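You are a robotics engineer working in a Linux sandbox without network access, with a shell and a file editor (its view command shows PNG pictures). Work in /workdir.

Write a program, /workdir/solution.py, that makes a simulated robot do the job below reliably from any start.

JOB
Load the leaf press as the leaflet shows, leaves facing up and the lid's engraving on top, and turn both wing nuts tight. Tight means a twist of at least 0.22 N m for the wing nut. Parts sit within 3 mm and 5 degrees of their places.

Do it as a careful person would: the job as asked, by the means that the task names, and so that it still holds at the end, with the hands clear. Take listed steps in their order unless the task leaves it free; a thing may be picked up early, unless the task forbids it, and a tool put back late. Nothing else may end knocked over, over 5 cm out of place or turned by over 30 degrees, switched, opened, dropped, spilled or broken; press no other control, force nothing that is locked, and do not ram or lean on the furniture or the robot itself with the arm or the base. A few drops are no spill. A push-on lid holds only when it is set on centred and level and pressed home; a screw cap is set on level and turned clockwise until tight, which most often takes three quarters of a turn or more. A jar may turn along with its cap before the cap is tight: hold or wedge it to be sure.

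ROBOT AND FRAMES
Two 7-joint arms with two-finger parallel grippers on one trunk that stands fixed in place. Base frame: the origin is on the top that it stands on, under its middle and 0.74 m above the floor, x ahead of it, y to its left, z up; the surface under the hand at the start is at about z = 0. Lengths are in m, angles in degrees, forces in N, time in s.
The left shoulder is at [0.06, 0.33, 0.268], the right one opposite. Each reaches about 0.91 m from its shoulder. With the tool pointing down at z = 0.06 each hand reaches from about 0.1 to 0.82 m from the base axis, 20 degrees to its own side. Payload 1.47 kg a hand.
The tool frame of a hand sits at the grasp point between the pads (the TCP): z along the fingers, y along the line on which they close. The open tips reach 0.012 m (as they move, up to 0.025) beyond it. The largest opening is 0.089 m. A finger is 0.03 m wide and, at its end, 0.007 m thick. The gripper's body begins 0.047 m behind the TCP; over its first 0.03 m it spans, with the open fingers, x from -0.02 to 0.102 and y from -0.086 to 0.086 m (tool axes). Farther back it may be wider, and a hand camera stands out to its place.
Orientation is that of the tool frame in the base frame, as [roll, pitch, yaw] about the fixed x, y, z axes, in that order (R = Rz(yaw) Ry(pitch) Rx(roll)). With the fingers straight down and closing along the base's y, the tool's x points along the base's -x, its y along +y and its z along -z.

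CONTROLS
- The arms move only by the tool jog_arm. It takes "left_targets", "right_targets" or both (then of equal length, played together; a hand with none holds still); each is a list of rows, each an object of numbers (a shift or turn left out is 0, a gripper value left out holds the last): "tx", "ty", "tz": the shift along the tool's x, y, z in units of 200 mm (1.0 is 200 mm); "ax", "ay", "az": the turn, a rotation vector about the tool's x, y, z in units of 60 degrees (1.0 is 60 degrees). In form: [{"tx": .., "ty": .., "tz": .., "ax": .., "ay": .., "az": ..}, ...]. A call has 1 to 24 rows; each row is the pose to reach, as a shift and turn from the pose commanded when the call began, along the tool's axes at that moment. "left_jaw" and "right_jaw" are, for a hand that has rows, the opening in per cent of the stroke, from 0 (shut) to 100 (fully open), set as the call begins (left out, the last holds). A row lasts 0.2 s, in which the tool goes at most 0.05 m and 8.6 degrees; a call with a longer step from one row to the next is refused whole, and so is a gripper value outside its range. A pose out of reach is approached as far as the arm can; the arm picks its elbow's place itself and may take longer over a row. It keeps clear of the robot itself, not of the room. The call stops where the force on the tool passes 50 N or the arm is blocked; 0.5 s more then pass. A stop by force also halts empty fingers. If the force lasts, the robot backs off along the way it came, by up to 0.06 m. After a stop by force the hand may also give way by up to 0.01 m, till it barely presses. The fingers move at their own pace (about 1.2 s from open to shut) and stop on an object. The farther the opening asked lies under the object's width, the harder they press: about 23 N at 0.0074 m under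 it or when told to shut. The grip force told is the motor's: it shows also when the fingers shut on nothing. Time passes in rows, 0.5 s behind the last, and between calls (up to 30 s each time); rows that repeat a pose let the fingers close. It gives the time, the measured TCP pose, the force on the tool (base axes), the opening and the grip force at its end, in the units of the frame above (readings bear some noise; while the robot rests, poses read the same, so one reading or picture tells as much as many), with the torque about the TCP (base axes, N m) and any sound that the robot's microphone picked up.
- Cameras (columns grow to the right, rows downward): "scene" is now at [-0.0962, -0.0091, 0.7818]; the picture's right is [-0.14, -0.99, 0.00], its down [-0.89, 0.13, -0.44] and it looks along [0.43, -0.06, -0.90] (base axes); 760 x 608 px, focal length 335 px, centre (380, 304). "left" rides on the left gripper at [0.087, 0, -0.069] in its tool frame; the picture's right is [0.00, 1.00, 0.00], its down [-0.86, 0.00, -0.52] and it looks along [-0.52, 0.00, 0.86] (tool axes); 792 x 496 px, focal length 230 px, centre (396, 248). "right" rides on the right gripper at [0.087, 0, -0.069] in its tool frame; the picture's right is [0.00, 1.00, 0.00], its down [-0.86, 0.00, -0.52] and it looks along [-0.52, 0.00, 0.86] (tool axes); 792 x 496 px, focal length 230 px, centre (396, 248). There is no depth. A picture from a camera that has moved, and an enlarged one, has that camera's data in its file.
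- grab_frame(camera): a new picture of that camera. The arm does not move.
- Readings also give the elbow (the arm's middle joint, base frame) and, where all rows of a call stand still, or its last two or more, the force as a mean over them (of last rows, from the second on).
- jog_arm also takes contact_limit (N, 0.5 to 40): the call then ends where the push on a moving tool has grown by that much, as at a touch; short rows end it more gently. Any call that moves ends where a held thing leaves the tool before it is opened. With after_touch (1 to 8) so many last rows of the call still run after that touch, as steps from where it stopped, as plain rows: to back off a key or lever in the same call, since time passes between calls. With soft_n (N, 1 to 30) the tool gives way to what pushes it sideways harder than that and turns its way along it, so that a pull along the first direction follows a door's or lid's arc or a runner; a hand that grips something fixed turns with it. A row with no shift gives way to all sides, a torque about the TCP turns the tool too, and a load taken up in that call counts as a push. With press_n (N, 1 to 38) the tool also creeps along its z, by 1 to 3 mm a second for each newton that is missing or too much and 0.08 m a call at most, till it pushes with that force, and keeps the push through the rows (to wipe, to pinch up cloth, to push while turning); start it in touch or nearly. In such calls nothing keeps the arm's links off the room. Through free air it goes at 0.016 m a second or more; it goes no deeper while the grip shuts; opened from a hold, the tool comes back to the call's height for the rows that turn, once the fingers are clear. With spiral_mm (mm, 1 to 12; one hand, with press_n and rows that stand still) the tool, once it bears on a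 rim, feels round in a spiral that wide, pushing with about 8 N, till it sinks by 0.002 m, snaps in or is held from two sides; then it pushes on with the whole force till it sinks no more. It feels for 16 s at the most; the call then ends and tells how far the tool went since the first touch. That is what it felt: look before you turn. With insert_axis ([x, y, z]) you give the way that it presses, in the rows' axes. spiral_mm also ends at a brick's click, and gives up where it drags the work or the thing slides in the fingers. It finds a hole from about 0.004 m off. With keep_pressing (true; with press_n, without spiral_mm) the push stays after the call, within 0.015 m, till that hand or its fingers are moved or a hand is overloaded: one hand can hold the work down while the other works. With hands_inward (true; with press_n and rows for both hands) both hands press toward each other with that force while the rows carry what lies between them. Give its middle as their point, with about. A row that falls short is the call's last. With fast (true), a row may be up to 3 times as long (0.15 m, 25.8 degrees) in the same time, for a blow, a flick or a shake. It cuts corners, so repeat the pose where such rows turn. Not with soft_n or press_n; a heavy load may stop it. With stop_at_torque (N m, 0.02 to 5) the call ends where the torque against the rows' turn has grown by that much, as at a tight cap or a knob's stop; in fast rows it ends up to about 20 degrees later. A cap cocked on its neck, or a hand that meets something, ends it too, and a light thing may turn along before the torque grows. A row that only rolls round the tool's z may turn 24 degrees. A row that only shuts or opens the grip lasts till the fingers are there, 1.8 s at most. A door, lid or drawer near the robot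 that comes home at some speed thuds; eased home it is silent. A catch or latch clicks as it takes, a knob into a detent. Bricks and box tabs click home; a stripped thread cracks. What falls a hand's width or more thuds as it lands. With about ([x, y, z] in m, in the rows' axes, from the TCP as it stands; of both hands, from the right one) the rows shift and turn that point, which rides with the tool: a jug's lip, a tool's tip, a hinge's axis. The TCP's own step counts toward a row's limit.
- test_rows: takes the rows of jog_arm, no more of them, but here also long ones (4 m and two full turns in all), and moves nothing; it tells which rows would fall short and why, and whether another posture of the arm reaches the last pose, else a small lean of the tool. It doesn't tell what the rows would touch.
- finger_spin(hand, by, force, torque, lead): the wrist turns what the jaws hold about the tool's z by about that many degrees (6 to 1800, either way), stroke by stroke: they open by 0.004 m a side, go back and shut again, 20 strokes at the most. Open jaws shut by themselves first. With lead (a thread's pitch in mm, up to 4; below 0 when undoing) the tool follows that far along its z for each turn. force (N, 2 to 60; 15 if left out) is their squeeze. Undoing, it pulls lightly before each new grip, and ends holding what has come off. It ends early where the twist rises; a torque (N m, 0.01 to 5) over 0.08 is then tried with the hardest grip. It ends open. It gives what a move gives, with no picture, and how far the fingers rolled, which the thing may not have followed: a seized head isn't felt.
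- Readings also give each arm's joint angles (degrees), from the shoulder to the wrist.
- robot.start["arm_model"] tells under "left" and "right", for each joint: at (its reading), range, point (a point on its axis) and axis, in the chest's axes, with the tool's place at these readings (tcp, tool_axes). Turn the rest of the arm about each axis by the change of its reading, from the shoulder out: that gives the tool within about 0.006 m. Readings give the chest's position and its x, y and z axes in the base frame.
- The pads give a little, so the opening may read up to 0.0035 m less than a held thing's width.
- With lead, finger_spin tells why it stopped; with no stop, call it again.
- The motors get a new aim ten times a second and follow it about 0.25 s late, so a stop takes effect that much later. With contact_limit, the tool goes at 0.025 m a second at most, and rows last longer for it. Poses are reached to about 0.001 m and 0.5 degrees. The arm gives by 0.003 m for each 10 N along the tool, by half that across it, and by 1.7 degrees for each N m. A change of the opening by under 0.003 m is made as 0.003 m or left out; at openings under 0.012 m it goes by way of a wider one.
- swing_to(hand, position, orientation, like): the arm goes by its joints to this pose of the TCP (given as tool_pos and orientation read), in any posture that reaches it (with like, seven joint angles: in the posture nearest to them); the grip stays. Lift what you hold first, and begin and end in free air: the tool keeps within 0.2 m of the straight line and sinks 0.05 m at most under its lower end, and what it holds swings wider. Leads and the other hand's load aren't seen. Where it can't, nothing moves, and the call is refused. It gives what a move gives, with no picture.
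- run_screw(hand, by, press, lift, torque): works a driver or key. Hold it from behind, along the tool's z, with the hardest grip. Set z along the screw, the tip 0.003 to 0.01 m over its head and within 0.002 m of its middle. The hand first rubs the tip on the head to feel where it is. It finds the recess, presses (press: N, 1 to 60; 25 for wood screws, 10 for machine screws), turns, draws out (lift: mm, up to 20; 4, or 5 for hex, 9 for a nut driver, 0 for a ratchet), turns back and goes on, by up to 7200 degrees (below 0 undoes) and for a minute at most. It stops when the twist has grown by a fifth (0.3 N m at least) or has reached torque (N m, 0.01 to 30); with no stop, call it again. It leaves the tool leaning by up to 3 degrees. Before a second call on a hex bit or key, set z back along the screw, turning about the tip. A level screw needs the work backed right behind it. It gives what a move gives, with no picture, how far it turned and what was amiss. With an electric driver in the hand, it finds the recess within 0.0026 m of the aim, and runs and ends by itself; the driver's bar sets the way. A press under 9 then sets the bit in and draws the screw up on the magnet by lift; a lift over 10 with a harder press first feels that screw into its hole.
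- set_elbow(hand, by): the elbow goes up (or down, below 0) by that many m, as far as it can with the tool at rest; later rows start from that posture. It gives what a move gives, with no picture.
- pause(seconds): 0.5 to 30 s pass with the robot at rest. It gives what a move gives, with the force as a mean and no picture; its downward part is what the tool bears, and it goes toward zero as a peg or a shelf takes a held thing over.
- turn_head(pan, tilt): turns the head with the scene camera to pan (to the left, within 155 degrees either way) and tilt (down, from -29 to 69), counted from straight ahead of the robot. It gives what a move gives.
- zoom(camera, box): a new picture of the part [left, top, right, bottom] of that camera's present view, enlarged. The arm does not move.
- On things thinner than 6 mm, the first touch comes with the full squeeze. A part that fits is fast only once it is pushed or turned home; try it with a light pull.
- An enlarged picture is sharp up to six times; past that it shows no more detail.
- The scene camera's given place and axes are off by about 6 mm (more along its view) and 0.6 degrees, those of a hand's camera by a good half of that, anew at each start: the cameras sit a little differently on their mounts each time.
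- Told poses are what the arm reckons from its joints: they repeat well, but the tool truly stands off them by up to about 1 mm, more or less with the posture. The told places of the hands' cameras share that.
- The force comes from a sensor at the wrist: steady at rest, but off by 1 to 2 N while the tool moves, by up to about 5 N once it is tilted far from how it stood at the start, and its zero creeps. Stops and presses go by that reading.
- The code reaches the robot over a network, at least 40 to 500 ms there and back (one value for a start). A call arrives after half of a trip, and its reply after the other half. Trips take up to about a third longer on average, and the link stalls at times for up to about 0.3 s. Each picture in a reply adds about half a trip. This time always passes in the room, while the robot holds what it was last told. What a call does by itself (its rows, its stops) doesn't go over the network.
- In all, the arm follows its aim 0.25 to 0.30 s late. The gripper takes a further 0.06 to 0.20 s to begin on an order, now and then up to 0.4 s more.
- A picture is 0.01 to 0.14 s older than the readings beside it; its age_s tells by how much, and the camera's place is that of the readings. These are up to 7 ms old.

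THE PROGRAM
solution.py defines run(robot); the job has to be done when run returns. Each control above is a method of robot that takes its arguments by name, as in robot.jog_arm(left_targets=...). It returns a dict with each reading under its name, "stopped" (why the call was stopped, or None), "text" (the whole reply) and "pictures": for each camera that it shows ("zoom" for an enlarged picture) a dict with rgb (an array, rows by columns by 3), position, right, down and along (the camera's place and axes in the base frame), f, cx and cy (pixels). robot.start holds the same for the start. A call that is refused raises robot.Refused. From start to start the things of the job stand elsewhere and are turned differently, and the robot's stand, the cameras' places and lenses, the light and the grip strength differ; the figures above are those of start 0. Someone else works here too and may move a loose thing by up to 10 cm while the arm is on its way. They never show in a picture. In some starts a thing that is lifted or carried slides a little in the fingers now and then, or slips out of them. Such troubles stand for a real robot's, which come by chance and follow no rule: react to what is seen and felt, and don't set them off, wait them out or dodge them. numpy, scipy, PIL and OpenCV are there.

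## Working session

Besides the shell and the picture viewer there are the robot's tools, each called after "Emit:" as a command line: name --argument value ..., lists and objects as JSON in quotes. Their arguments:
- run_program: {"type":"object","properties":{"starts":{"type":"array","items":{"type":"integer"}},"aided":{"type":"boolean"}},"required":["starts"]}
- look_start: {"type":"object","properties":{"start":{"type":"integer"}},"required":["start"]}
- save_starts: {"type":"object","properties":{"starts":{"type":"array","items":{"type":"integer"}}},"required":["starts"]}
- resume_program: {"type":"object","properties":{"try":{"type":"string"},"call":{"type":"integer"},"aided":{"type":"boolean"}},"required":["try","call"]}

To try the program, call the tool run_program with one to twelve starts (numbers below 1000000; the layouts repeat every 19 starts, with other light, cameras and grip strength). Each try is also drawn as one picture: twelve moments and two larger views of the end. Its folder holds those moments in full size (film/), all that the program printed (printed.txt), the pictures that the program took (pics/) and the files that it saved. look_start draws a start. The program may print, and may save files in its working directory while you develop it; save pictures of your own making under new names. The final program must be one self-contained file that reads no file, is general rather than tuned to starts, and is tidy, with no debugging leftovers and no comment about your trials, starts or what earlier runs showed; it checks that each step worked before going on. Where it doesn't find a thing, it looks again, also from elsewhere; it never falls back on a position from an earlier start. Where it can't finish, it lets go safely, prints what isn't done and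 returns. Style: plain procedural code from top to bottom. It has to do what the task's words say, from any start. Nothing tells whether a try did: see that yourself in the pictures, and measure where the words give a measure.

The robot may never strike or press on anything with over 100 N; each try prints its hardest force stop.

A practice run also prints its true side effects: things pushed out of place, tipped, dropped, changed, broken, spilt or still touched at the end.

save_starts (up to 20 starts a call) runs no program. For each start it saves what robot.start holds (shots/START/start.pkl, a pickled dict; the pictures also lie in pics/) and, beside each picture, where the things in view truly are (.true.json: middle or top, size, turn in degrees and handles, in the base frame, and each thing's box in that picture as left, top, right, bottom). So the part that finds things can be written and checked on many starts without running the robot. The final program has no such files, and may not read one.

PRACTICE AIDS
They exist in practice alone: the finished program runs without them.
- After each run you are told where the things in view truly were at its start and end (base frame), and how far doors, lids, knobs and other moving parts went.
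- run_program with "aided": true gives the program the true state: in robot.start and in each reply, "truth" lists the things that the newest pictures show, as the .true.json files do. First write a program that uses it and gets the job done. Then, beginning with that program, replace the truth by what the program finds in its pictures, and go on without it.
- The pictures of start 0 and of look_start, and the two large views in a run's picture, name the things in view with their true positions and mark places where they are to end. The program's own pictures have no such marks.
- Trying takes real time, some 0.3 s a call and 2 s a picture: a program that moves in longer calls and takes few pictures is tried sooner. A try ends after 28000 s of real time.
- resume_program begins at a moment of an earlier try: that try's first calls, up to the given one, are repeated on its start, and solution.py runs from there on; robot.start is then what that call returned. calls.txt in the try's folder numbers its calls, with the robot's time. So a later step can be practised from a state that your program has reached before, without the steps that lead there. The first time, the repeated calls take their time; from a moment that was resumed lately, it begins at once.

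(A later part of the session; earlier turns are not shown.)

```bash
cd /workdir/my/parts; cat j_job.py
```

```text
# ---------------------------------------------------------------- the steps of the job

def place_press():
    """Sees to it that the press stands along the board's free middle, with no nut beside it."""
    for _ in range(5):
        take_stock()
        press, board = loose("base")[0], state["board"]
        x, y, _ = to_local(board, press["at"])
        good = -0.03 < x < 0.07 and abs(y) < 0.025 and abs(wrap(heading(board["axes"].T @ press["axes"][:, 0]) - 90, 180)) < 15
        places = [dict(press, cost=-1)] * int(good and lean_of(press) < 2)
        places += [dict(press, at=from_local(board, [x, 0, THICK["base"]]), axes=board["axes"] @ turn("z", 90), cost=abs(x - 0.02) * 10)
                   for x in np.arange(-0.02, 0.061, 0.01)]

        def in_the_way(place):
            return [thing for thing in state["things"] if thing["kind"] not in ("base", "washer")
                    and min(gap_to(place, point) for point in top_points(thing)[::5]) < (0.022 if thing["kind"] == "nut" else 0.012)]

        place = min(places, key=lambda place: place["cost"] + sum(2 if thing["kind"] == "nut" else 5 for thing in in_the_way(place)))
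        nuts = [thing for thing in in_the_way(place) if thing["kind"] == "nut"]
        if nuts:
            nut = max(nuts, key=lambda nut: gap_to(press, nut["at"]))
            examine(use(hands_for(nut["at"])[0]), nut)
            move_nut(nut, top_points(place))
        elif place["cost"] < 0:
            return
        else:
            move_press(press, place)
    raise Trouble("the press doesn't stand clear")


def plan_plate_pick(plate):
    """Looks at a plate and returns a hand and a grip for it, an upright one if either hand has one."""
    for most_cost in (1.8, np.inf):
        for hand in hands_for(plate["at"]):
            examine(use(hand), plate)
            grip = first_in_reach(hand, [grip for grip in plate_grips(hand, plate) if grip["cost"] < most_cost], 50)
            if grip:
                return hand, grip
    raise Trouble(f"neither hand can get at the {plate['kind']}")


def move_press(press, place):
    hand, grip = plan_plate_pick(press)
    pick(hand, press, grip)
    poses = [tool_for(dict(place, axes=place["axes"] @ turn("z", flip))) for flip in (0, 180)]
    option = first_in_reach(hand, by_cost([{"poses": [pose], "cost": abs(wrist_angle(hand, pose) - state[hand + "_joint angles"][6])} for pose in poses]))
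    if option is None:
        raise Trouble("the base's place is out of reach")
    set_down(hand, option["poses"][0], low_carry(hand, option["poses"][0]))
    examine(hand, press)


def measure_held_plate(hand, holes):
    """Finds how the plate sits in the fingers from its edges, and from its near hole while that is empty. Returns the picture."""
    width, height = 2 * state["lens"][hand][2]
    view = photo(hand, (0.21 * width, 0, 0.79 * width, 0.58 * height))
    shape, plate = outline(LENGTH, WIDTH, holes), held_thing()
    if plate["kind"] == "felt":
        shape[:, 1] *= (state[hand + "_opening"] + 0.0005) / WIDTH  # the squeeze narrows it all along
    shape = shape[to_local(tool(hand), from_local(plate, shape[:, :3]))[:, 0] > 0.025]
    plate = fit_outline([view], plate, shape, (0.007, 0.004, 0.002, 0.0008), (0.006, 0.006, 0.002, 0.05, 0.05, 0.05))
    if support(view, plate, shape, 0.0008) < 0.35:
        raise Trouble(f"the {plate['kind']} doesn't sit in the fingers as it should")
    state["held"].update(at=to_local(tool(hand), plate["at"]), axes=tool(hand)["axes"].T @ plate["axes"])
    return view


def search_pattern(pose):
    """The pose itself, then poses a little beside it."""
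    shifts = sorted(((x, y) for x in range(-3, 4) for y in range(-1, 2)), key=lambda shift: np.hypot(shift[0], 1.2 * shift[1]))
    return [offset(pose, turn("z", yaw_of(pose)) @ [0.001 * x, 0.001 * y, 0]) for x, y in shifts[:17]]


def slip_over_bolts(hand, place):
    """From the place at which the held thing would rest on the bolts' tips, feels its way down past them."""
    for trial in search_pattern(place):
        start = offset(tool_for(trial), 0.003 * UP)
        carry(hand, start, 0)
        align(hand, start)
        feel(hand, -0.012 * UP, 3)
        if held_thing()["kind"] in THICK:
            measure_held_plate(hand, holes=False)
        thing = held_thing()
        if thing["at"][2] < place["at"][2] - 0.0045 and lean_of(thing) < 3.5:
            return
        move(hand, [offset(tool(hand), UP * (place["at"][2] + 0.004 + 0.0015 * lean_of(thing) - thing["at"][2]))])
    raise Trouble(f"the {state['held']['thing']['kind']} doesn't go over the bolts")


def lower_to(hand, height):
    """Lowers the held thing along the bolts till it lies with its top at a height."""
    drop = held_thing()["at"][2] - height
    if drop > 0.008:
        feel(hand, UP * (0.005 - drop), 8, 0.003)
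    feel(hand, UP * (height - 0.001 - held_thing()["at"][2]), 3)
    if held_thing()["at"][2] > height + 0.008:
        raise Trouble(f"the {state['held']['thing']['kind']} sticks on the bolts")
    release(hand)


def lay_plate(kind):
    place_press()
    press = loose("base")[0]
    plate = min(loose(kind), key=lambda plate: plate["at"][1])
    hand, grip = plan_plate_pick(plate)
    if press.get("seen_by") != hand:
        examine(hand, press)
    pick(hand, plate, grip)
    press["seen_by"] = None
    tips = bolt_tips(press)
    places = [{"at": tips.mean(0) + THICK[kind] * UP, "axes": press["axes"] @ turn("z", flip)} for flip in (0, 180)]
    place = min(places, key=lambda place: abs(wrap(yaw_of(tool_for(place)) - 90 * SIDE[hand])))
    ahead = -turn("z", yaw_of(tool_for(place)))[:, 0]
    near = max(tips, key=lambda tip: tip @ ahead)
    sight = near - from_local(tool_for(place), state["camera"][hand])
    hidden = (0.008 + THICK[kind]) * max(sight @ ahead / -sight[2] + 0.3, 0)
    carry(hand, offset(tool_for(place), 0.008 * UP - (0.028 + hidden) * ahead))
    seen = find_bolt(measure_held_plate(hand, holes=True), near, 0.003)
    if seen is None:
        raise Trouble("the press isn't where it was")
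    slip_over_bolts(hand, offset(place, seen - near))
    lower_to(hand, stack_top()["at"][2] + THICK[kind])
    forget(plate)
    state["needed"].remove(kind)
    state.update(top=kind, stack=state["stack"] + THICK[kind])


def check_stack():
    """Sees that the newest layer lies flat on the others, with both bolts through it."""
    take_stock()
    press = loose("base")[0]
    examine(use(min(SIDE, key=lambda hand: tool(hand)["at"][2])), press)
    if lean_of(press) > 2:
        raise Trouble(f"the {state['top']} doesn't lie flat")


def load_layer(number):
    if state["stack"] < sum(THICK[kind] for kind in LAYERS[:number]) - 0.001:
        lay_plate(LAYERS[number - 1])
    check_stack()


def hand_for_bolt(end):
    return "left" if from_shoulder("left", bolt_tips(loose("base")[0])[end])[0] < 0.69 else "right"


def free_bolt(hand, end):
    """The tip of a bolt, seen from straight above."""
    press = loose("base")[0]
    for _ in range(2):
        tip = bolt_tips(press)[end]
        look_down_on(hand, tip, 0.15)
        seen = find_bolt(close_up(hand, tip, 0.012), tip, 0.005)
        if seen is not None:
            return seen
        examine(hand, press)
    raise Trouble("can't make out the bolt")


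def pick_washer(washer, hands):
    """Takes a washer by its rim with the first of the hands that can, and tells which that is."""
    for hand in hands:
        examine(use(hand), washer)
        points, grips = obstacles(washer["at"], washer), []
        for yaw in range(0, 360, 30):
            pose = pointing_down(washer["at"] + UP * (fingertip(WASHER_SIZE) - WASHER_THICK - 0.001), yaw)
            spare = room(pose, points, 0.034, WASHER_SIZE) - 0.0004
            if spare > -0.002:
                grips.append({"poses": [backed_off(pose, max(-spare, 0))], "opening": 0.034, "width": WASHER_SIZE, "least": 0.019,
                              "squeeze": 0.0, "on_floor": spare < 0.001, "cost": abs(wrap(yaw - yaw_of(tool(hand))))})
        grip = first_in_reach(hand, by_cost(grips))
        if grip:
            pick(hand, washer, grip)
            state["held"]["back"] = tool_for({"at": stack_top()["at"] + WASHER_THICK * UP, "axes": held_thing()["axes"]})
            return hand
    raise Trouble("neither hand can get at a washer")


def load_washer(end):
    take_stock()
    hand = hand_for_bolt(end)
    washer = max(loose("washer"), key=lambda washer: (washer["at"][2] > 0.045, from_shoulder("right", washer["at"])[0]))
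    first = pick_washer(washer, (hand, other_than(hand)))
    if first != hand:
        set_down(first, state["held"]["back"])
        pick_washer(washer, (hand,))
    tip = free_bolt(hand, end)
    place = {"at": tip + WASHER_THICK * UP, "axes": held_thing()["axes"]}
    carry(hand, offset(tool_for(place), 0.01 * UP))
    slip_over_bolts(hand, place)
    seat = np.r_[tip[:2], stack_top()["at"][2] + WASHER_THICK]
    lower_to(hand, seat[2])
    forget(washer)
    seen = washer_in_view(hand, seat)
    if seen is None or np.linalg.norm(seen["at"] - seat) > 0.0025:
        raise Trouble("the washer doesn't lie round its bolt")
    state["needed"].remove("washer")


def stand_up(nut):
    """Pinches a nut by its wing tips and, with the left hand tilted nearly level, stands it on the lid. False if it can't be pinched so."""
    grip = first_in_reach("left", pinches(nut, obstacles(nut["at"], nut)))
    if grip is None:
        return False
    pick("left", nut, grip)
    spot, options = from_local(stack_top(), [-0.012, 0.005, 0]), []
    distance, bearing = from_shoulder("left", spot)
    before = np.r_[SHOULDER["left"], CARRY_HEIGHT] + min(distance, 0.62) * turn("z", bearing)[:, 0]
    for tilt in (86, 83, 80, 77):
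        for yaw in (135, 128, 142, 121, 150):
            pose = pointing_down(spot, yaw, tilt)
            body = to_local(tool("left"), top_points(held_thing())) @ pose["axes"].T
            pose["at"] = spot - np.r_[body[:, :2].mean(0), body[:, 2].min()]
            options.append({"poses": [pointing_down(before, yaw), pose]})
    option = first_in_reach("left", options)
    if option is None:
        raise Trouble("the left hand can't be tilted over the lid")
    carry("left", option["poses"][0])
    set_down("left", option["poses"][1])
    return True


def over_wings(hand, nut):
    """The pose in which the fingers close on the flats of an upright nut's wings, with room in the wrist to turn it clockwise."""
    poses = [pointing_down(nut["at"] + NUT_GRIP_HEIGHT * UP, heading(nut["axes"][:, 0]) + flip) for flip in (0, 180)]
    return min(poses, key=lambda pose: abs(wrist_angle(hand, pose) - 70 * SIDE[hand]))


def come_round_nut(hand, pose):
    travel(hand, hover_over(pose), NUT_OPENING)
    descend(hand, pose)
    if feel(hand, UP * (pose["at"][2] - tool(hand)["at"][2]), 3):
        raise Trouble("a finger came down on the wing nut")


def close_on_wings(hand):
    if not 0.002 < set_jaws(hand, 0) < 0.005:
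        set_jaws(hand, NUT_OPENING)
        raise Trouble("the fingers didn't close on the wings")


def pick_upright(hand, nut):
    """Centres an upright nut under the hand by a pinch on its tips, then takes it by the wings. False if there is no room for that."""
    flats, points = over_wings(hand, nut), obstacles(nut["at"], nut)
    turning = [dict(flats, axes=turn("z", angle) @ flats["axes"]) for angle in (-90, -60, -30, 0)]
    if min(room(pose, points, NUT_OPENING) for pose in turning) < 0.001 or not first_in_reach(hand, [{"poses": turning[::3]}]):
        return False
    come_round_nut(hand, turning[0])
    span = set_jaws(hand, NUT_SPAN - 0.004)
    gripped = state[hand + "_gripper_force"] > 2
    set_jaws(hand, NUT_OPENING)
    if not gripped or abs(span - NUT_SPAN) > 0.002:
        raise Trouble("the wing nut isn't between the fingers")
    jog(hand, [dict(tool(hand), axes=tool(hand)["axes"] @ turn("z", -15 * min(row, 6))) for row in range(1, 9)])
    close_on_wings(hand)
    pose = tool(hand)
    state["held"] = {"hand": hand, "thing": nut, "back": pose, "opening": NUT_OPENING,
                     "at": np.array([0, 0, pose["at"][2] - nut["at"][2]]), "axes": pose["axes"].T @ level(nut["at"], pose["axes"])["axes"]}
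    return True


def start_nut(hand, end):
    """Sets the held nut on a bolt, till a light pull shows that the thread holds it."""
    tip = free_bolt(hand, end)
    pose = pointing_down(tip + UP * (NUT_HEIGHT / 2 + state["held"]["at"][2]), from_shoulder(hand, tip)[1] + 270)
    carry(hand, offset(pose, 0.012 * UP))
    for trial in search_pattern(pose)[:9]:
        start = offset(trial, 0.004 * UP)
        carry(hand, start, 0)
        align(hand, start)
        unloaded = control("pause", seconds=0.6)[hand + "_ft_force"][2]
        if feel(hand, -0.008 * UP, 3):
            seated = tool(hand)
            move(hand, [offset(seated, 0.004 * UP)])
            if control("pause", seconds=0.6)[hand + "_ft_force"][2] < unloaded - 0.7:
                move(hand, [offset(seated, 0.0005 * UP)])
                forget(state["held"]["thing"])
                state["held"] = None
                state["needed"].remove("nut")
                state["nuts_on"][end] = 0.0
                return
        move(hand, [offset(tool(hand), UP * (start["at"][2] - tool(hand)["at"][2]))])
    raise Trouble("the wing nut doesn't take the thread")


def twist(hand, angle, count, sink=0.0, **options):
    """Turns the hand clockwise about its own axis, and lowers its aim, in so many rows."""
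    start = tool(hand)
    return jog(hand, [{"at": start["at"] - UP * sink * part, "axes": start["axes"] @ turn("z", angle * part)}
                      for part in np.arange(1, count + 1) / count], **options)


def tighten(hand, unloaded):
    """Turns a seated nut on in small steps, pressing harder, then takes the strain off the arm. Returns the greatest twist."""
    def torque():
        return state[hand + "_wrist_torque"][2] - unloaded

    twist(hand, 0, 2, PRESS_DEPTH / 2)
    greatest = torque()
    for _ in range(10):
        if greatest >= TIGHT:
            break
        twist(hand, 2, 2)
        greatest = max(greatest, torque())
    for _ in range(10):
        if torque() < 0.1:
            break
        twist(hand, -2, 2)
    return greatest


def run_down(hand, end):
    """Turns the nut between the fingers clockwise, half a turn a grip, till it is tight. Pressing down keeps the press from turning along."""
    grip = tool(hand)
    while state["nuts_on"][end] < FREE_TURN + 3 * 360:
        unloaded = state[hand + "_wrist_torque"][2]
        twist(hand, 0, 2, PRESS_DEPTH)
        parts, greatest = 1 if state["nuts_on"][end] < FREE_TURN - 450 else 2, 0
        stroke = min(180, SIDE[hand] * state[hand + "_joint angles"][6] + 160)
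        for _ in range(parts):
            if twist(hand, stroke / parts, 22, PITCH * stroke / parts / 360, stop_at_torque=SEATED):
                greatest = tighten(hand, unloaded)
                break
        turned = (yaw_of(grip) - yaw_of(tool(hand)) + 90) % 360 - 90
        state["nuts_on"][end] += turned
        if not greatest:
            twist(hand, 0, 2, -PRESS_DEPTH)
        else:
            twist(hand, 0, 2, -np.clip(state[hand + "_ft_force"][2] * 0.0003, 0, 1.5 * PRESS_DEPTH))
        wings = turn("z", yaw_of(tool(hand)))
        set_jaws(hand, NUT_OPENING)
        if greatest > 0.8 * TIGHT:
            return move(hand, [hover_over(tool(hand))])
        if greatest > SEATED:
            raise Trouble("the press turns along with the wing nut")
        grip = over_wings(hand, {"at": grip["at"] - UP * (NUT_GRIP_HEIGHT + PITCH * turned / 360), "axes": wings})
        move(hand, [grip])
        close_on_wings(hand)
    raise Trouble("the wing nut doesn't get tight")


def take_nut_on_bolt(hand, end):
    """Finds the wings of a nut that is already on its bolt, and closes the fingers on them."""
    examine(use(hand), loose("base")[0])
    middle = bolt_tips(loose("base")[0])[end]
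    middle[2] = max(middle[2] - PITCH * state["nuts_on"][end] / 360, stack_top()["at"][2] + WASHER_THICK) + NUT_HEIGHT / 2
    look_down_on(hand, middle, 0.15)
    wings = find_wings(close_up(hand, middle, 0.03), middle)
    if wings is None:
        del state["nuts_on"][end]
        state["needed"].append("nut")
        raise Trouble("the wing nut isn't on its bolt")
    come_round_nut(hand, over_wings(hand, {"at": middle, "axes": turn("z", wings)}))
    close_on_wings(hand)


def fetch_nut(hand):
    """Gets a loose nut upright into a hand: by way of a free spot if need be, onto its wing tips, then onto its foot."""
    tipped = None
    for _ in range(8):
        take_stock()
        nut = min(loose("nut"), key=lambda nut: (lean_of(nut) > 30, np.linalg.norm(nut["at"] - stack_top()["at"])))
        in_reach = from_shoulder("left", nut["at"])[0] < 0.69
        looking = hand if nut["at"][2] > 0.045 else "left" if in_reach else "right"
        examine(use(looking), nut)
        lean = lean_of(nut)
        if lean < 30 and looking == hand and pick_upright(hand, nut):
            return
        if 65 < lean < 105 and in_reach and tipped is not nut and tip_over(use("left"), nut):
            tipped = nut
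        elif not (105 <= lean < 122 and in_reach and use("left") and stand_up(nut)):
            tipped = None
            move_nut(nut, np.zeros((0, 3)))
    raise Trouble("the wing nut doesn't stand up")


def load_nut(end):
    take_stock()
    hand = hand_for_bolt(end)
    if end in state["nuts_on"]:
        take_nut_on_bolt(hand, end)
    else:
        fetch_nut(hand)
        start_nut(hand, end)
    run_down(hand, end)


def persist(step, *arguments):
    """Does a step, and after a mishap does it again."""
    for attempts_left in range(6, -1, -1):
        try:
            return step(*arguments)
        except Trouble as trouble:
            if not attempts_left:
                raise
            print(f"Trying again: {trouble}.")
            recover()


def begin(robot):
    state.clear()
    state.update(robot.start, robot=robot, things=[], held=None, top="base", stack=0.0, nuts_on={}, turning_line=0.32,
                 needed=[*LAYERS, "washer", "washer", "base", "nut", "nut"], random=np.random.default_rng(0),
                 gain={}, mount={}, camera={}, lens={})
    for hand in SIDE:
        picture, pose = robot.start["pictures"][hand], tool(hand)
        state["gain"][hand], state["mount"][hand] = np.ones(3), np.zeros(6)
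        state["camera"][hand] = to_local(pose, picture["position"])
        state["lens"][hand] = (pose["axes"].T @ np.column_stack([picture["right"], picture["down"], picture["along"]]),
                               picture["f"], np.array([picture["cx"], picture["cy"]]))


def run(robot):
    begin(robot)
    steps = [("set up the left camera", prepare, "left"), ("set up the right camera", prepare, "right")]
    steps += [(f"lay layer {number} ({kind})", load_layer, number) for number, kind in enumerate(LAYERS, 1)]
    steps += [(f"lay the {side} washer", load_washer, end) for end, side in enumerate(("right", "left"))]
    steps += [(f"screw on the {side} wing nut", load_nut, end) for end, side in enumerate(("right", "left"))]
    for done, (_, step, argument) in enumerate(steps):
        try:
            persist(step, argument)
        except Trouble as trouble:
            print(f"Stopped: {trouble}. Not done: " + "; ".join(name for name, _, _ in steps[done:]) + ".")
            break
    else:
        print("The leaf press is loaded and both wing nuts are tight.")
    for finish in (recover, lambda: park("left"), lambda: park("right")):
        try:
            finish()
        except Trouble as trouble:
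            print(f"Couldn't get a hand clear: {trouble}.")
```

```bash
cd /workdir; cat my/fn.sh; ls runs | tail -30; cd runs; grep -n "felt" 017_start1/trace.txt | head -40; grep -n "felt" 017_start17/trace.txt | head -30
```

```text
c () 
{ 
    awk -v a=$2 -v b=$3 '{n=$1+0; if ($1=="fit") {if(on) print} else {on=(n>=a&&n<=b); if(on&&$2!="test"&&$3!="pause") print}}' $1/calls2.txt | sed "s/jog_arm //; s/stopped in row/SIR/; s/(right hand): //; s/(left hand): //; s/the force on the tool changed.*/force/; s/'contact_limit'/cl/; s/\(_jaw': [0-9]*\)\.[0-9]*/\1/; s/, /,/g" | cut -c1-175
}
002_start0
003_start0
004_start0
005_start0
006_start0
007_start0
008_start0
009_start0
010_start0
011_start0
012_start0
013_start14
013_start17
013_start18
013_start2
013_start5
013_start8
014_start2
015_start0
016_start0
017_start0
017_start1
017_start17
017_start18
017_start2
017_start8
7:  61  112.9   = sightings felt [214, -402, 22]:0.99 [406, 26, 22]:0.98 [234, -388, 60]:0.86 [408, 6, 60]:0.85
22: 117  186.2   = examine r felt [ 214.6 -401.8   27. ] yaw 90.6 lean 0.0 | err [-0.4  0.2] yaw 0.6 tilt 0 z [0.021, 0.027]
25: 125  204.9   = pick r felt [-0.9  0.  15. ] yaw -270 lean 0 o 0.0508 g 7.1
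30: 134  212.1   = sightings felt [408, 26, 22]:0.98 [214, -402, 22]:0.98 [410, 6, 60]:0.86 [234, -388, 60]:0.85
31: 138  221.3   = examine r felt [ 214.6 -402.3   27. ] yaw 90.5 lean 0.0 | err [ 0.6 -0.3] yaw -0.5 tilt 0 z [0.021, 0.027]
36: 151  242.6   = pick r felt [-0.8  0.  14.9] yaw -270 lean 0 o 0.0488 g 4.2
45: 181  292.4   !! measure_held_plate the felt doesn't sit in the fingers as it should
48: 196  327.0   = examine r felt [ 215.7 -401.3   27. ] yaw 90.2 lean 0.0 | err [ 0.7 -0.3] yaw 0.2 tilt 0 z [0.021, 0.027]
54: 210  351.2   = pick r felt [-0.   0.  13.7] yaw -270 lean 0 o 0.0504 g 10.1
59: 219  357.7   = sightings felt [408, 26, 22]:0.98 [216, -404, 22]:0.97 [234, -388, 60]:0.85 [410, 6, 60]:0.84
60: 223  367.3   = examine r felt [ 216.5 -402.6   27. ] yaw 89.3 lean 0.0 | err [0.5 0.4] yaw 0.3 tilt 0 z [0.021, 0.027]
65: 236  388.0   = pick r felt [-0.6 -0.  14.8] yaw 89 lean 0 o 0.0484 g 4.2
121: 384  634.9   = examine l felt [407.4  24.2  27. ] yaw 90.5 lean 0.0 | err [-0.6  0.2] yaw 0.5 tilt 0 z [0.021, 0.027]
126: 397  653.0   = pick l felt [-0.1  0.  15.3] yaw -270 lean 0 o 0.0464 g 6.0
131: 405  665.0   !! measure_held_plate the felt doesn't sit in the fingers as it should
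134: 418  686.9   = examine l felt [407.4  23.9  27. ] yaw 89.9 lean 0.0 | err [-0.6 -0.1] yaw -0.1 tilt 0 z [0.021, 0.027]
139: 431  706.4   = pick l felt [-0.4  0.  14.1] yaw 90 lean 0 o 0.0476 g 5.1
144: 445  725.5   = sightings felt [406, 25, 22]:0.98 [406, 5, 60]:0.85
145: 452  752.3   = examine l felt [406.7  24.9  27. ] yaw 90.0 lean 0.0 | err [-0.3  0.9] yaw -0.0 tilt 0 z [0.021, 0.027]
150: 465  770.4   = pick l felt [-0.5  0.  14.2] yaw 90 lean 0 o 0.0488 g 3.6
155: 478  790.7   !! measure_held_plate the felt doesn't sit in the fingers as it should
158: 491  812.3   = examine l felt [407.4  24.7  27. ] yaw 89.9 lean 0.0 | err [-0.6  0.7] yaw -0.1 tilt 0 z [0.021, 0.027]
163: 505  831.5   !! pick the fingers missed the felt
166: 511  839.0   = examine l felt [408.   24.9  27. ] yaw 89.7 lean 0.0 | err [-0.   0.9] yaw -0.3 tilt 0 z [0.021, 0.027]
168: 518  851.8   = pick l felt [-0.   0.  14.8] yaw 90 lean 0 o 0.0484 g 4.5
7:  62  108.0   = sightings felt [250, -497, 22]:0.99 [440, -89, 60]:0.86 [264, -481, 60]:0.86 [442, -67, 22]:0.78
32: 129  216.6   = examine r felt [ 250.2 -495.5   27. ] yaw 90.6 lean 0.0 | err [-0.8  0.5] yaw -0.4 tilt 0 z [0.021, 0.027]
34: 136  229.0   = pick r felt [-0.4 -0.  14.5] yaw -270 lean 0 o 0.0485 g 4.0
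84: 268  418.4   = examine r felt [446.6 -60.8  45.3] yaw 92.1 lean 8.3 | err [3.6 9.2] yaw 1.1 tilt 0 z [0.021, 0.027]
86: 276  431.4   !! pick the fingers missed the felt
89: 282  438.1   = examine r felt [442.6 -70.   27. ] yaw 90.6 lean 0.0 | err [-0.4 -0. ] yaw -0.4 tilt 0 z [0.021, 0.027]
91: 290  451.7   !! pick the fingers missed the felt
94: 296  458.6   = examine r felt [443.1 -70.   27. ] yaw 90.7 lean 0.0 | err [ 0.1 -0. ] yaw -0.3 tilt 0 z [0.021, 0.027]
96: 304  472.3   !! pick the fingers missed the felt
99: 310  479.1   = examine r felt [442.9 -69.8  27. ] yaw 90.9 lean 0.0 | err [-0.1  0.2] yaw -0.1 tilt 0 z [0.021, 0.027]
101: 318  492.6   !! pick the fingers missed the felt
104: 324  499.5   = examine r felt [442.4 -69.8  27. ] yaw 91.1 lean 0.0 | err [-0.6  0.2] yaw 0.1 tilt 0 z [0.021, 0.027]
106: 331  511.5   = pick r felt [ 0.3 -0.  14.9] yaw -89 lean 0 o 0.0451 g 17.5
111: 342  520.0   = sightings felt [443, -65, 22]:0.97 [439, -89, 60]:0.87
112: 346  527.5   = examine r felt [443.2 -70.   27. ] yaw 90.9 lean 0.0 | err [0.2 0. ] yaw -0.1 tilt 0 z [0.021, 0.027]
118: 359  545.2   = pick r felt [-0.1  0.  14.8] yaw -89 lean 0 o 0.0511 g 10.7
```

```bash
cd /workdir/runs; . ../my/fn.sh; c 017_start1 120 130; echo; c 017_start1 146 160; echo;  c 017_start17 272 277; c 017_start17 327 336; echo; grep -h "= pick . felt" */trace.txt | awk '{print $(NF-2), $NF}' | tr '\n' ';'
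```

```text
120 194.4 right n15 {'right_jaw': 76} [214.4,-402.1,130.2] [179.9,-0.1,-89.3] F[0.0,0.2,-0.2] T0.0 o0.068 g0.3 J[-52,-75,31,177,31,78,39]  
   fit [ 214.8 -402.    27.3] lean 0.0 sup 1.00
123 200.8 right n3 {cl: 6} [215.0,-401.8,46.7] [-179.9,0.1,-89.4] F[-0.5,0.2,0.1] T0.01 o0.068 g0.0 J[20,-116,-88,181,-88,116,111]  
124 202.8 right n6 {cl: 3} [215.6,-402.5,42.2] [179.9,-0.1,-89.4] F[-0.3,-0.4,0.2] T-0.01 o0.068 g0.1 J[20,-116,-91,181,-90,116,110]  
125 204.9 right n1 {'right_jaw': 52} [215.6,-402.7,42.0] [-180.0,0.0,-89.5] F[-0.1,0.0,-0.2] T0.0 o0.0508 g7.1 J[19,-116,-91,181,-90,116,110] SIR 1 the held thing left the too
126 206.8 right n5 {} [215.4,-402.4,130.6] [-180.0,0.2,-89.5] F[-0.1,0.0,-0.1] T0.0 o0.0467 g0.1 J[34,-103,-53,173,-55,107,117] SIR 5 the held thing left the tool; the command
128 210.6 right n15 {'right_jaw': 100} [332.9,-225.6,390.6] [-180.0,0.0,0.0] F[-0.4,-0.4,-0.3] T0.0 o0.0888 g0.0 J[106,-61,-39,117,-36,113,68]  

146 232.7 right n21 {'right_jaw': 76} [214.1,-402.0,130.1] [-179.7,0.2,-89.3] F[0.0,0.1,-0.8] T0.0 o0.068 g0.1 J[13,-83,-41,176,-41,86,99]  
   fit [ 214.3 -402.8   27.3] lean 0.1 sup 1.00
149 238.3 right n3 {cl: 6} [215.2,-402.2,46.7] [179.9,0.0,-89.8] F[-0.2,-0.3,-0.1] T-0.01 o0.068 g0.0 J[20,-106,-84,181,-84,106,111]  
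150 240.3 right n6 {cl: 3} [214.9,-402.8,41.5] [179.9,-0.1,-89.8] F[-0.3,-0.1,-0.1] T0.0 o0.068 g0.1 J[19,-115,-91,181,-90,115,111]  
151 242.6 right n1 {'right_jaw': 52} [215.4,-403.1,41.9] [179.6,0.0,-89.7] F[-0.9,-0.3,0.8] T0.0 o0.0488 g4.2 J[20,-115,-90,181,-90,116,111]  
152 245.0 right n5 {} [214.1,-402.3,129.5] [179.6,0.0,-89.7] F[-0.4,-0.1,-0.2] T0.0 o0.0488 g4.3 J[34,-102,-53,173,-55,107,118]  
153 248.6 right n15 {} [295.2,-322.8,130.0] [179.4,0.0,11.2] F[-0.6,-0.2,0.2] T0.01 o0.0488 g4.0 J[75,-96,-62,162,-65,105,48]  
154 252.1 right n14 {} [322.3,-217.3,102.8] [179.6,-0.1,90.3] F[-0.6,-0.1,-0.2] T0.0 o0.0488 g3.3 J[103,-96,-72,156,-76,103,-10]  
   fit [ 322.7 -217.5   86.8] lean 0.3 sup 0.89
157 255.2 right n4 {} [321.7,-188.9,97.2] [179.1,0.0,90.7] F[0.0,-0.2,-0.3] T0.0 o0.0488 g3.9 J[110,-94,-73,155,-78,101,-6]  
158 256.9 right n5 {} [321.8,-188.6,98.4] [179.7,0.3,90.7] F[-0.1,0.0,-0.2] T0.0 o0.0488 g3.3 J[110,-94,-73,154,-77,101,-6]  
159 260.1 right n13 {cl: 3} [322.0,-188.5,86.0] [179.7,0.3,90.7] F[-0.9,0.2,0.4] T0.0 o0.0488 g3.8 J[109,-94,-76,155,-79,100,-6]  
   fit [ 321.6 -188.8   69.4] lean 3.1 sup 0.92

273 427.1 right n3 {cl: 6} [444.0,-58.0,65.1] [174.4,6.0,91.9] F[0.6,0.0,-0.3] T-0.01 o0.0679 g0.0 J[-12,23,51,127,-39,44,-26]  
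274 429.1 right n7 {cl: 3} [444.5,-59.4,59.4] [174.4,5.9,91.9] F[0.3,-0.2,-0.5] T0.0 o0.0679 g0.2 J[-11,24,50,127,-40,43,-25]  
275 430.2 right n1 {'right_jaw': 52} [444.4,-59.4,59.4] [174.4,5.9,91.9] F[0.3,-0.2,-0.7] T0.0 o0.0473 g0.0 J[-11,24,50,127,-40,43,-25]  
276 431.4 right n1 {'right_jaw': 76} [444.4,-59.4,59.3] [174.4,5.9,91.9] F[0.3,-0.1,-0.5] T0.0 o0.0679 g0.0 J[-11,24,50,127,-40,43,-25]  
277 432.2 right n1 {'right_jaw': 76} [444.4,-59.3,59.3] [174.4,5.9,91.9] F[0.2,-0.2,-0.5] T0.0 o0.0679 g0.1 J[-11,24,50,127,-40,43,-25]  
   fit [442.4 -69.5  27.1] lean 0.0 sup 1.00
329 508.3 right n3 {cl: 6} [442.2,-70.1,46.8] [-179.9,0.1,91.0] F[0.6,-0.7,-0.7] T0.0 o0.0679 g0.0 J[-18,26,52,128,-33,40,-33]  
330 510.1 right n6 {cl: 3} [442.7,-70.3,42.0] [180.0,0.1,91.0] F[1.0,-0.5,-0.7] T0.0 o0.0679 g0.1 J[-17,27,51,128,-34,39,-33]  
331 511.5 right n1 {'right_jaw': 52} [443.2,-70.1,41.9] [179.9,0.1,91.0] F[0.9,-0.3,-0.7] T0.0 o0.0451 g17.5 J[-17,27,51,128,-34,39,-32]  
332 512.5 right n5 {} [442.6,-70.9,93.4] [179.8,0.1,91.0] F[0.9,-0.5,-0.7] T-0.01 o0.0468 g0.0 J[-25,20,60,128,-25,45,-38] SIR 2 the held thing left the tool; the commanded po
333 513.2 right n1 {'right_jaw': 52} [442.5,-70.7,93.4] [179.9,0.2,91.0] F[0.7,-0.3,-0.8] T-0.01 o0.0468 g0.1 J[-25,20,60,128,-25,45,-38]  
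334 514.4 right n3 {} [442.5,-71.1,129.7] [179.9,0.2,91.0] F[0.5,-0.3,-0.5] T-0.01 o0.0468 g0.1 J[-30,14,66,127,-18,49,-44]  
336 518.7 right n18 {'right_jaw': 100} [331.7,-320.6,390.3] [-179.9,-0.3,0.2] F[0.6,-0.2,-0.5] T-0.01 o0.0888 g0.1 J[-46,-46,27,122,19,100,-24]  

0.0489 4.0;0.0484 4.0;0.0489 3.9;0.0489 4.3;0.0484 3.9;0.0489 4.2;0.0489 4.1;0.0489 3.5;0.0484 3.5;0.0489 3.4;0.0489 3.8;0.0508 7.1;0.0488 4.2;0.0504 10.1;0.0484 4.2;0.0464 6.0;0.0476 5.1;0.0488 3.6;0.0484 4.5;0.0485 4.0;0.0451 17.5;0.0511 10.7;0.0482 3.9;0.049 4.7;0.049 4.2;0.049 3.3;0.0483 4.0;0.0489 4.8;0.0483 3.6;0.0489 4.8;
```

```bash
cd /workdir/runs; ls -la 017_start1 | head -40; cat 017_start1/calls.txt | sed -n 120,128p | cut -c1-400; cat 017_start1/printed.txt | head -20
```

```text
total 29324
drwxr-xr-x  4 agent agent     4096 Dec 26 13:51 .
drwxr-xr-x 28 agent agent     4096 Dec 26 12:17 ..
-rw-r--r--  1 agent agent    29587 Jan  1  1970 calls.txt
-rw-r--r--  1 agent agent   178724 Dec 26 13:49 calls2.txt
drwxr-xr-x  2 agent agent     4096 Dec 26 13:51 film
-rw-r--r--  1 agent agent  1448357 Jan  1  1970 film.png
-rw-r--r--  1 agent agent 28079658 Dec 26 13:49 log.pkl
drwxr-xr-x  2 agent agent    20480 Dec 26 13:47 pics
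-rw-r--r--  1 agent agent     1127 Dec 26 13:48 printed.txt
-rw-r--r--  1 agent agent    82083 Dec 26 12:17 solution.py
-rw-r--r--  1 agent agent     7083 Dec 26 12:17 state_0.pkl
-rw-r--r--  1 agent agent     7859 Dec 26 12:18 state_26.pkl
-rw-r--r--  1 agent agent    10095 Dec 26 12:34 state_261.pkl
-rw-r--r--  1 agent agent     9899 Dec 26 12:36 state_294.pkl
-rw-r--r--  1 agent agent     9699 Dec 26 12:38 state_337.pkl
-rw-r--r--  1 agent agent     9496 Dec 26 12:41 state_377.pkl
-rw-r--r--  1 agent agent     7859 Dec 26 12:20 state_53.pkl
-rw-r--r--  1 agent agent     9288 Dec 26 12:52 state_539.pkl
-rw-r--r--  1 agent agent     9084 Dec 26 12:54 state_588.pkl
-rw-r--r--  1 agent agent     8892 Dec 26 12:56 state_616.pkl
-rw-r--r--  1 agent agent     8672 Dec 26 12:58 state_643.pkl
-rw-r--r--  1 agent agent    24363 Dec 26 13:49 trace.txt
120 194.4 s jog_arm
121 195.8 s pause
122 195.9 s grab_frame
123 200.8 s jog_arm
124 202.8 s jog_arm
125 204.9 s jog_arm
126 206.8 s jog_arm
127 206.9 s test_rows
128 210.6 s jog_arm
Trying again: the right arm was stopped: stopped in row 5 (right hand): the held thing left the tool; the commanded pose is now the measured one.
Trying again: the felt doesn't sit in the fingers as it should.
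Trying again: the right arm was stopped: stopped in row 5 (right hand): the held thing left the tool; the commanded pose is now the measured one.
Trying again: the felt doesn't sit in the fingers as it should.
Trying again: the left arm was stopped: stopped in row 3 (left hand): the held thing left the tool; the commanded pose is now the measured one.
Trying again: the felt doesn't sit in the fingers as it should.
Trying again: the fingers missed the felt.
Trying again: the fingers missed the lid.
Trying again: the fingers missed the nut.
Trying again: the wing nut doesn't stand up.
Trying again: the wing nut doesn't stand up.
Trying again: the fingers missed the nut.
Trying again: the nut isn't where it was.
Trying again: the wing nut doesn't stand up.
Stopped: the wing nut doesn't stand up. Not done: screw on the right wing nut; screw on the left wing nut; check that the right wing nut is still tight.
```

```bash
cd /workdir/runs; for f in 01[5-7]*/trace.txt; do echo -n "$f: "; grep -h "= pick " $f | awk '{print $6, $(NF-2), $NF}' | tr '\n' ';'; echo; done; . ../my/fn.sh; c 017_start17 288 291; c 017_start17 302 305; c 017_start17 316 319;  c 017_start17 357 363; c 017_start1 395 406
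```

```text
015_start0/trace.txt: nut 0.0348 22.8;base 0.0541 18.6;felt 0.0489 4.0;felt 0.0484 4.0;felt 0.0489 3.9;felt 0.0489 4.3;felt 0.0484 3.9;felt 0.0489 4.2;felt 0.0489 4.1;
016_start0/trace.txt: nut 0.0133 22.6;nut 0.0135 22.6;base 0.0541 17.4;
017_start0/trace.txt: nut 0.0229 23.0;base 0.0541 17.8;felt 0.0489 3.5;felt 0.0484 3.5;felt 0.0489 3.4;red 0.0541 18.0;yellow 0.0541 17.3;green 0.0541 17.1;felt 0.0489 3.8;lid 0.0541 17.7;washer 0.0221 17.6;washer 0.0203 17.7;nut 0.0356 22.6;nut 0.0356 22.4;nut 0.0356 21.8;nut 0.0356 22.5;nut 0.0356 23.1;
017_start1/trace.txt: felt 0.0508 7.1;felt 0.0488 4.2;felt 0.0504 10.1;felt 0.0484 4.2;red 0.054 17.6;yellow 0.054 18.1;green 0.054 17.9;felt 0.0464 6.0;felt 0.0476 5.1;felt 0.0488 3.6;felt 0.0484 4.5;lid 0.054 18.8;washer 0.022 17.8;washer 0.022 18.9;nut 0.0128 28.2;nut 0.0136 27.6;nut 0.0128 27.5;nut 0.0136 27.8;nut 0.0136 27.8;nut 0.0136 28.0;nut 0.0136 27.6;nut 0.0136 27.9;nut 0.0136 27.7;nut 0.0136 28.2;nut 0.0136 28.1;nut 0.0136 27.8;nut 0.0136 28.1;nut 0.0136 27.7;nut 0.0136 27.6;nut 0.0136 28.0;nut 0.0136 27.5;nut 0.0136 27.5;nut 0.0136 27.8;nut 0.0136 27.5;nut 0.0136 27.8;
017_start17/trace.txt: base 0.054 16.3;felt 0.0485 4.0;red 0.054 17.9;yellow 0.054 18.1;green 0.054 18.1;felt 0.0451 17.5;felt 0.0511 10.7;lid 0.054 16.4;washer 0.0221 17.7;washer 0.0221 18.2;washer 0.0221 17.5;washer 0.0216 18.3;washer 0.0216 18.2;washer 0.0216 18.0;
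017_start18/trace.txt: nut 0.0232 27.9;base 0.0539 16.8;
017_start2/trace.txt: base 0.054 16.3;felt 0.0482 3.9;felt 0.049 4.7;red 0.054 18.3;yellow 0.054 18.1;green 0.054 17.8;felt 0.049 4.2;felt 0.049 3.3;lid 0.054 16.2;washer 0.022 17.2;washer 0.0205 16.1;nut 0.0252 28.0;nut 0.0356 27.5;nut 0.0356 27.7;nut 0.0356 28.3;nut 0.0356 26.5;
017_start8/trace.txt: base 0.054 3.9;felt 0.0483 4.0;felt 0.0489 4.8;red 0.054 3.5;yellow 0.054 3.3;green 0.054 4.0;felt 0.0483 3.6;felt 0.0489 4.8;lid 0.054 3.3;washer 0.0219 19.9;washer 0.0204 4.4;nut 0.0357 20.7;nut 0.0357 21.2;nut 0.0357 20.8;nut 0.0357 21.4;nut 0.0357 20.5;nut 0.0357 20.8;nut 0.0357 21.1;nut 0.0357 20.9;nut 0.0357 20.9;nut 0.0357 21.1;nut 0.0357 21.3;nut 0.0357 21.0;nut 0.0357 20.2;nut 0.0357 20.9;nut 0.0357 21.6;nut 0.0357 21.2;nut 0.0357 21.2;nut 0.0357 20.9;nut 0.0357 20.9;nut 0.0357 20.8;nut 0.0357 21.3;nut 0.0357 21.3;nut 0.0357 20.5;nut 0.0357 20.6;nut 0.0357 20.5;nut 0.0357 21.2;nut 0.0357 21.0;nut 0.0357 20.3;nut 0.0357 20.3;nut 0.0357 20.5;nut 0.0357 20.8;nut 0.0357 21.0;nut 0.0357 20.2;nut 0.0357 20.8;nut 0.0357 20.7;
288 448.9 right n7 {cl: 3} [443.1,-70.2,41.7] [180.0,0.0,90.4] F[0.5,-0.5,-0.2] T0.0 o0.0679 g0.1 J[-12,25,46,129,-30,37,-35]  
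289 450.7 right n1 {'right_jaw': 52} [442.9,-70.1,40.6] [180.0,0.0,90.7] F[1.3,-0.7,-1.0] T-0.01 o0.0516 g0.0 J[-12,25,46,129,-30,37,-35]  
290 451.7 right n1 {'right_jaw': 76} [442.7,-69.9,40.9] [179.7,0.2,90.8] F[0.7,-0.3,-0.3] T0.0 o0.0679 g0.0 J[-12,24,46,129,-30,37,-35]  
291 452.5 right n1 {'right_jaw': 76} [442.7,-69.8,40.9] [179.7,0.1,90.8] F[0.7,-0.4,-0.3] T-0.01 o0.0679 g0.0 J[-12,24,46,129,-30,37,-35]  
302 469.1 right n6 {cl: 3} [443.0,-70.4,41.1] [-179.9,-0.1,90.9] F[0.6,-0.5,-0.4] T0.0 o0.0679 g0.1 J[-14,25,48,129,-31,38,-35]  
303 471.1 right n1 {'right_jaw': 52} [443.0,-70.5,40.7] [-179.8,0.0,90.9] F[1.0,-0.6,-0.8] T0.01 o0.0475 g0.1 J[-14,25,47,129,-31,38,-35]  
304 472.3 right n1 {'right_jaw': 76} [442.7,-70.5,41.7] [-179.8,0.0,90.9] F[0.6,-0.3,-0.4] T-0.01 o0.0679 g0.1 J[-14,25,48,129,-31,38,-35]  
305 473.0 right n1 {'right_jaw': 76} [442.7,-70.5,41.7] [-179.8,0.0,90.9] F[0.7,-0.5,-0.5] T0.0 o0.0679 g0.1 J[-14,25,48,129,-31,38,-35]  
316 489.9 right n7 {cl: 3} [442.1,-70.1,41.3] [179.9,0.0,91.1] F[0.7,-0.4,-0.6] T0.0 o0.0679 g0.0 J[-16,27,50,129,-34,39,-33]  
317 491.6 right n1 {'right_jaw': 52} [442.2,-69.9,40.6] [179.9,0.0,91.1] F[1.1,-0.5,-1.2] T-0.01 o0.0497 g0.0 J[-16,27,50,129,-34,38,-33]  
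318 492.6 right n1 {'right_jaw': 76} [442.1,-69.9,41.6] [179.9,0.0,91.1] F[0.9,-0.4,-0.8] T0.0 o0.0679 g0.1 J[-16,26,50,129,-34,38,-33]  
319 493.4 right n1 {'right_jaw': 76} [442.2,-69.9,41.6] [179.9,0.0,91.1] F[0.9,-0.4,-0.8] T0.0 o0.0679 g0.1 J[-16,26,50,129,-34,38,-33]  
357 541.2 right n3 {cl: 6} [443.4,-69.9,46.7] [-180.0,0.2,90.8] F[0.7,-0.5,-0.5] T-0.01 o0.0679 g0.0 J[-91,-28,125,128,36,41,-82]  
358 543.0 right n6 {cl: 3} [443.3,-69.9,41.5] [-180.0,0.2,90.8] F[0.6,-0.5,-0.3] T-0.01 o0.0679 g0.1 J[-92,-29,126,128,37,40,-83]  
359 545.2 right n1 {'right_jaw': 52} [443.3,-69.9,41.8] [-179.6,0.0,90.8] F[0.3,-0.6,0.6] T0.0 o0.0511 g10.7 J[-92,-29,126,128,37,41,-83] SIR 1 the held thing left the tool; t
360 546.8 right n5 {} [442.8,-69.9,130.1] [-179.5,0.0,90.8] F[0.7,-0.4,-0.7] T-0.01 o0.0485 g4.6 J[-78,-18,110,126,23,51,-73]  
361 549.4 right n10 {} [368.4,-310.8,101.5] [-179.7,-0.1,90.1] F[0.8,-0.4,-0.8] T-0.01 o0.0485 g4.6 J[-39,-25,45,158,26,44,-106]  
   fit [ 368.  -310.5   85. ] lean 0.1 sup 0.92
395 649.6 left n3 {cl: 6} [407.6,23.4,46.9] [-179.9,-0.1,-89.9] F[0.6,0.0,0.8] T0.0 o0.068 g0.2 J[-14,29,56,128,-37,41,-22]  
396 651.5 left n6 {cl: 3} [407.8,24.1,41.7] [-179.9,-0.1,-89.9] F[0.5,0.0,0.8] T0.0 o0.068 g0.1 J[-13,29,55,128,-38,40,-22]  
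397 653.0 left n1 {'left_jaw': 52} [407.9,24.1,42.3] [-179.9,-0.1,-89.9] F[0.6,-0.1,2.0] T-0.01 o0.0464 g6.0 J[-13,29,55,128,-38,41,-22]  
398 654.6 left n5 {} [407.1,23.7,129.1] [-179.9,-0.1,-89.9] F[0.4,0.0,0.6] T0.0 o0.0464 g6.4 J[-28,18,72,126,-23,50,-31]  
399 657.1 left n9 {} [321.8,-158.8,101.9] [179.9,-0.1,-89.6] F[0.3,-0.1,0.3] T0.0 o0.0464 g6.4 J[15,38,55,104,-36,57,-4]  
   fit [ 321.7 -158.3   85.9] lean 0.2 sup 1.00
402 660.3 left n4 {} [321.6,-188.9,97.5] [179.9,0.0,-89.2] F[0.6,0.2,0.5] T0.0 o0.0464 g7.0 J[22,42,52,97,-38,60,-3]  
403 663.5 left n13 {cl: 3} [321.7,-188.7,85.9] [179.9,0.0,-89.2] F[0.2,0.0,0.8] T0.0 o0.0464 g6.7 J[22,43,51,98,-38,59,-2]  
   fit [ 321.3 -188.3   68.5] lean 1.3 sup 0.80
406 666.7 left n4 {} [321.1,-188.9,129.6] [179.9,0.0,-89.2] F[0.2,-0.1,0.8] T0.0 o0.0464 g6.3 J[21,39,54,96,-35,63,-4]  
```

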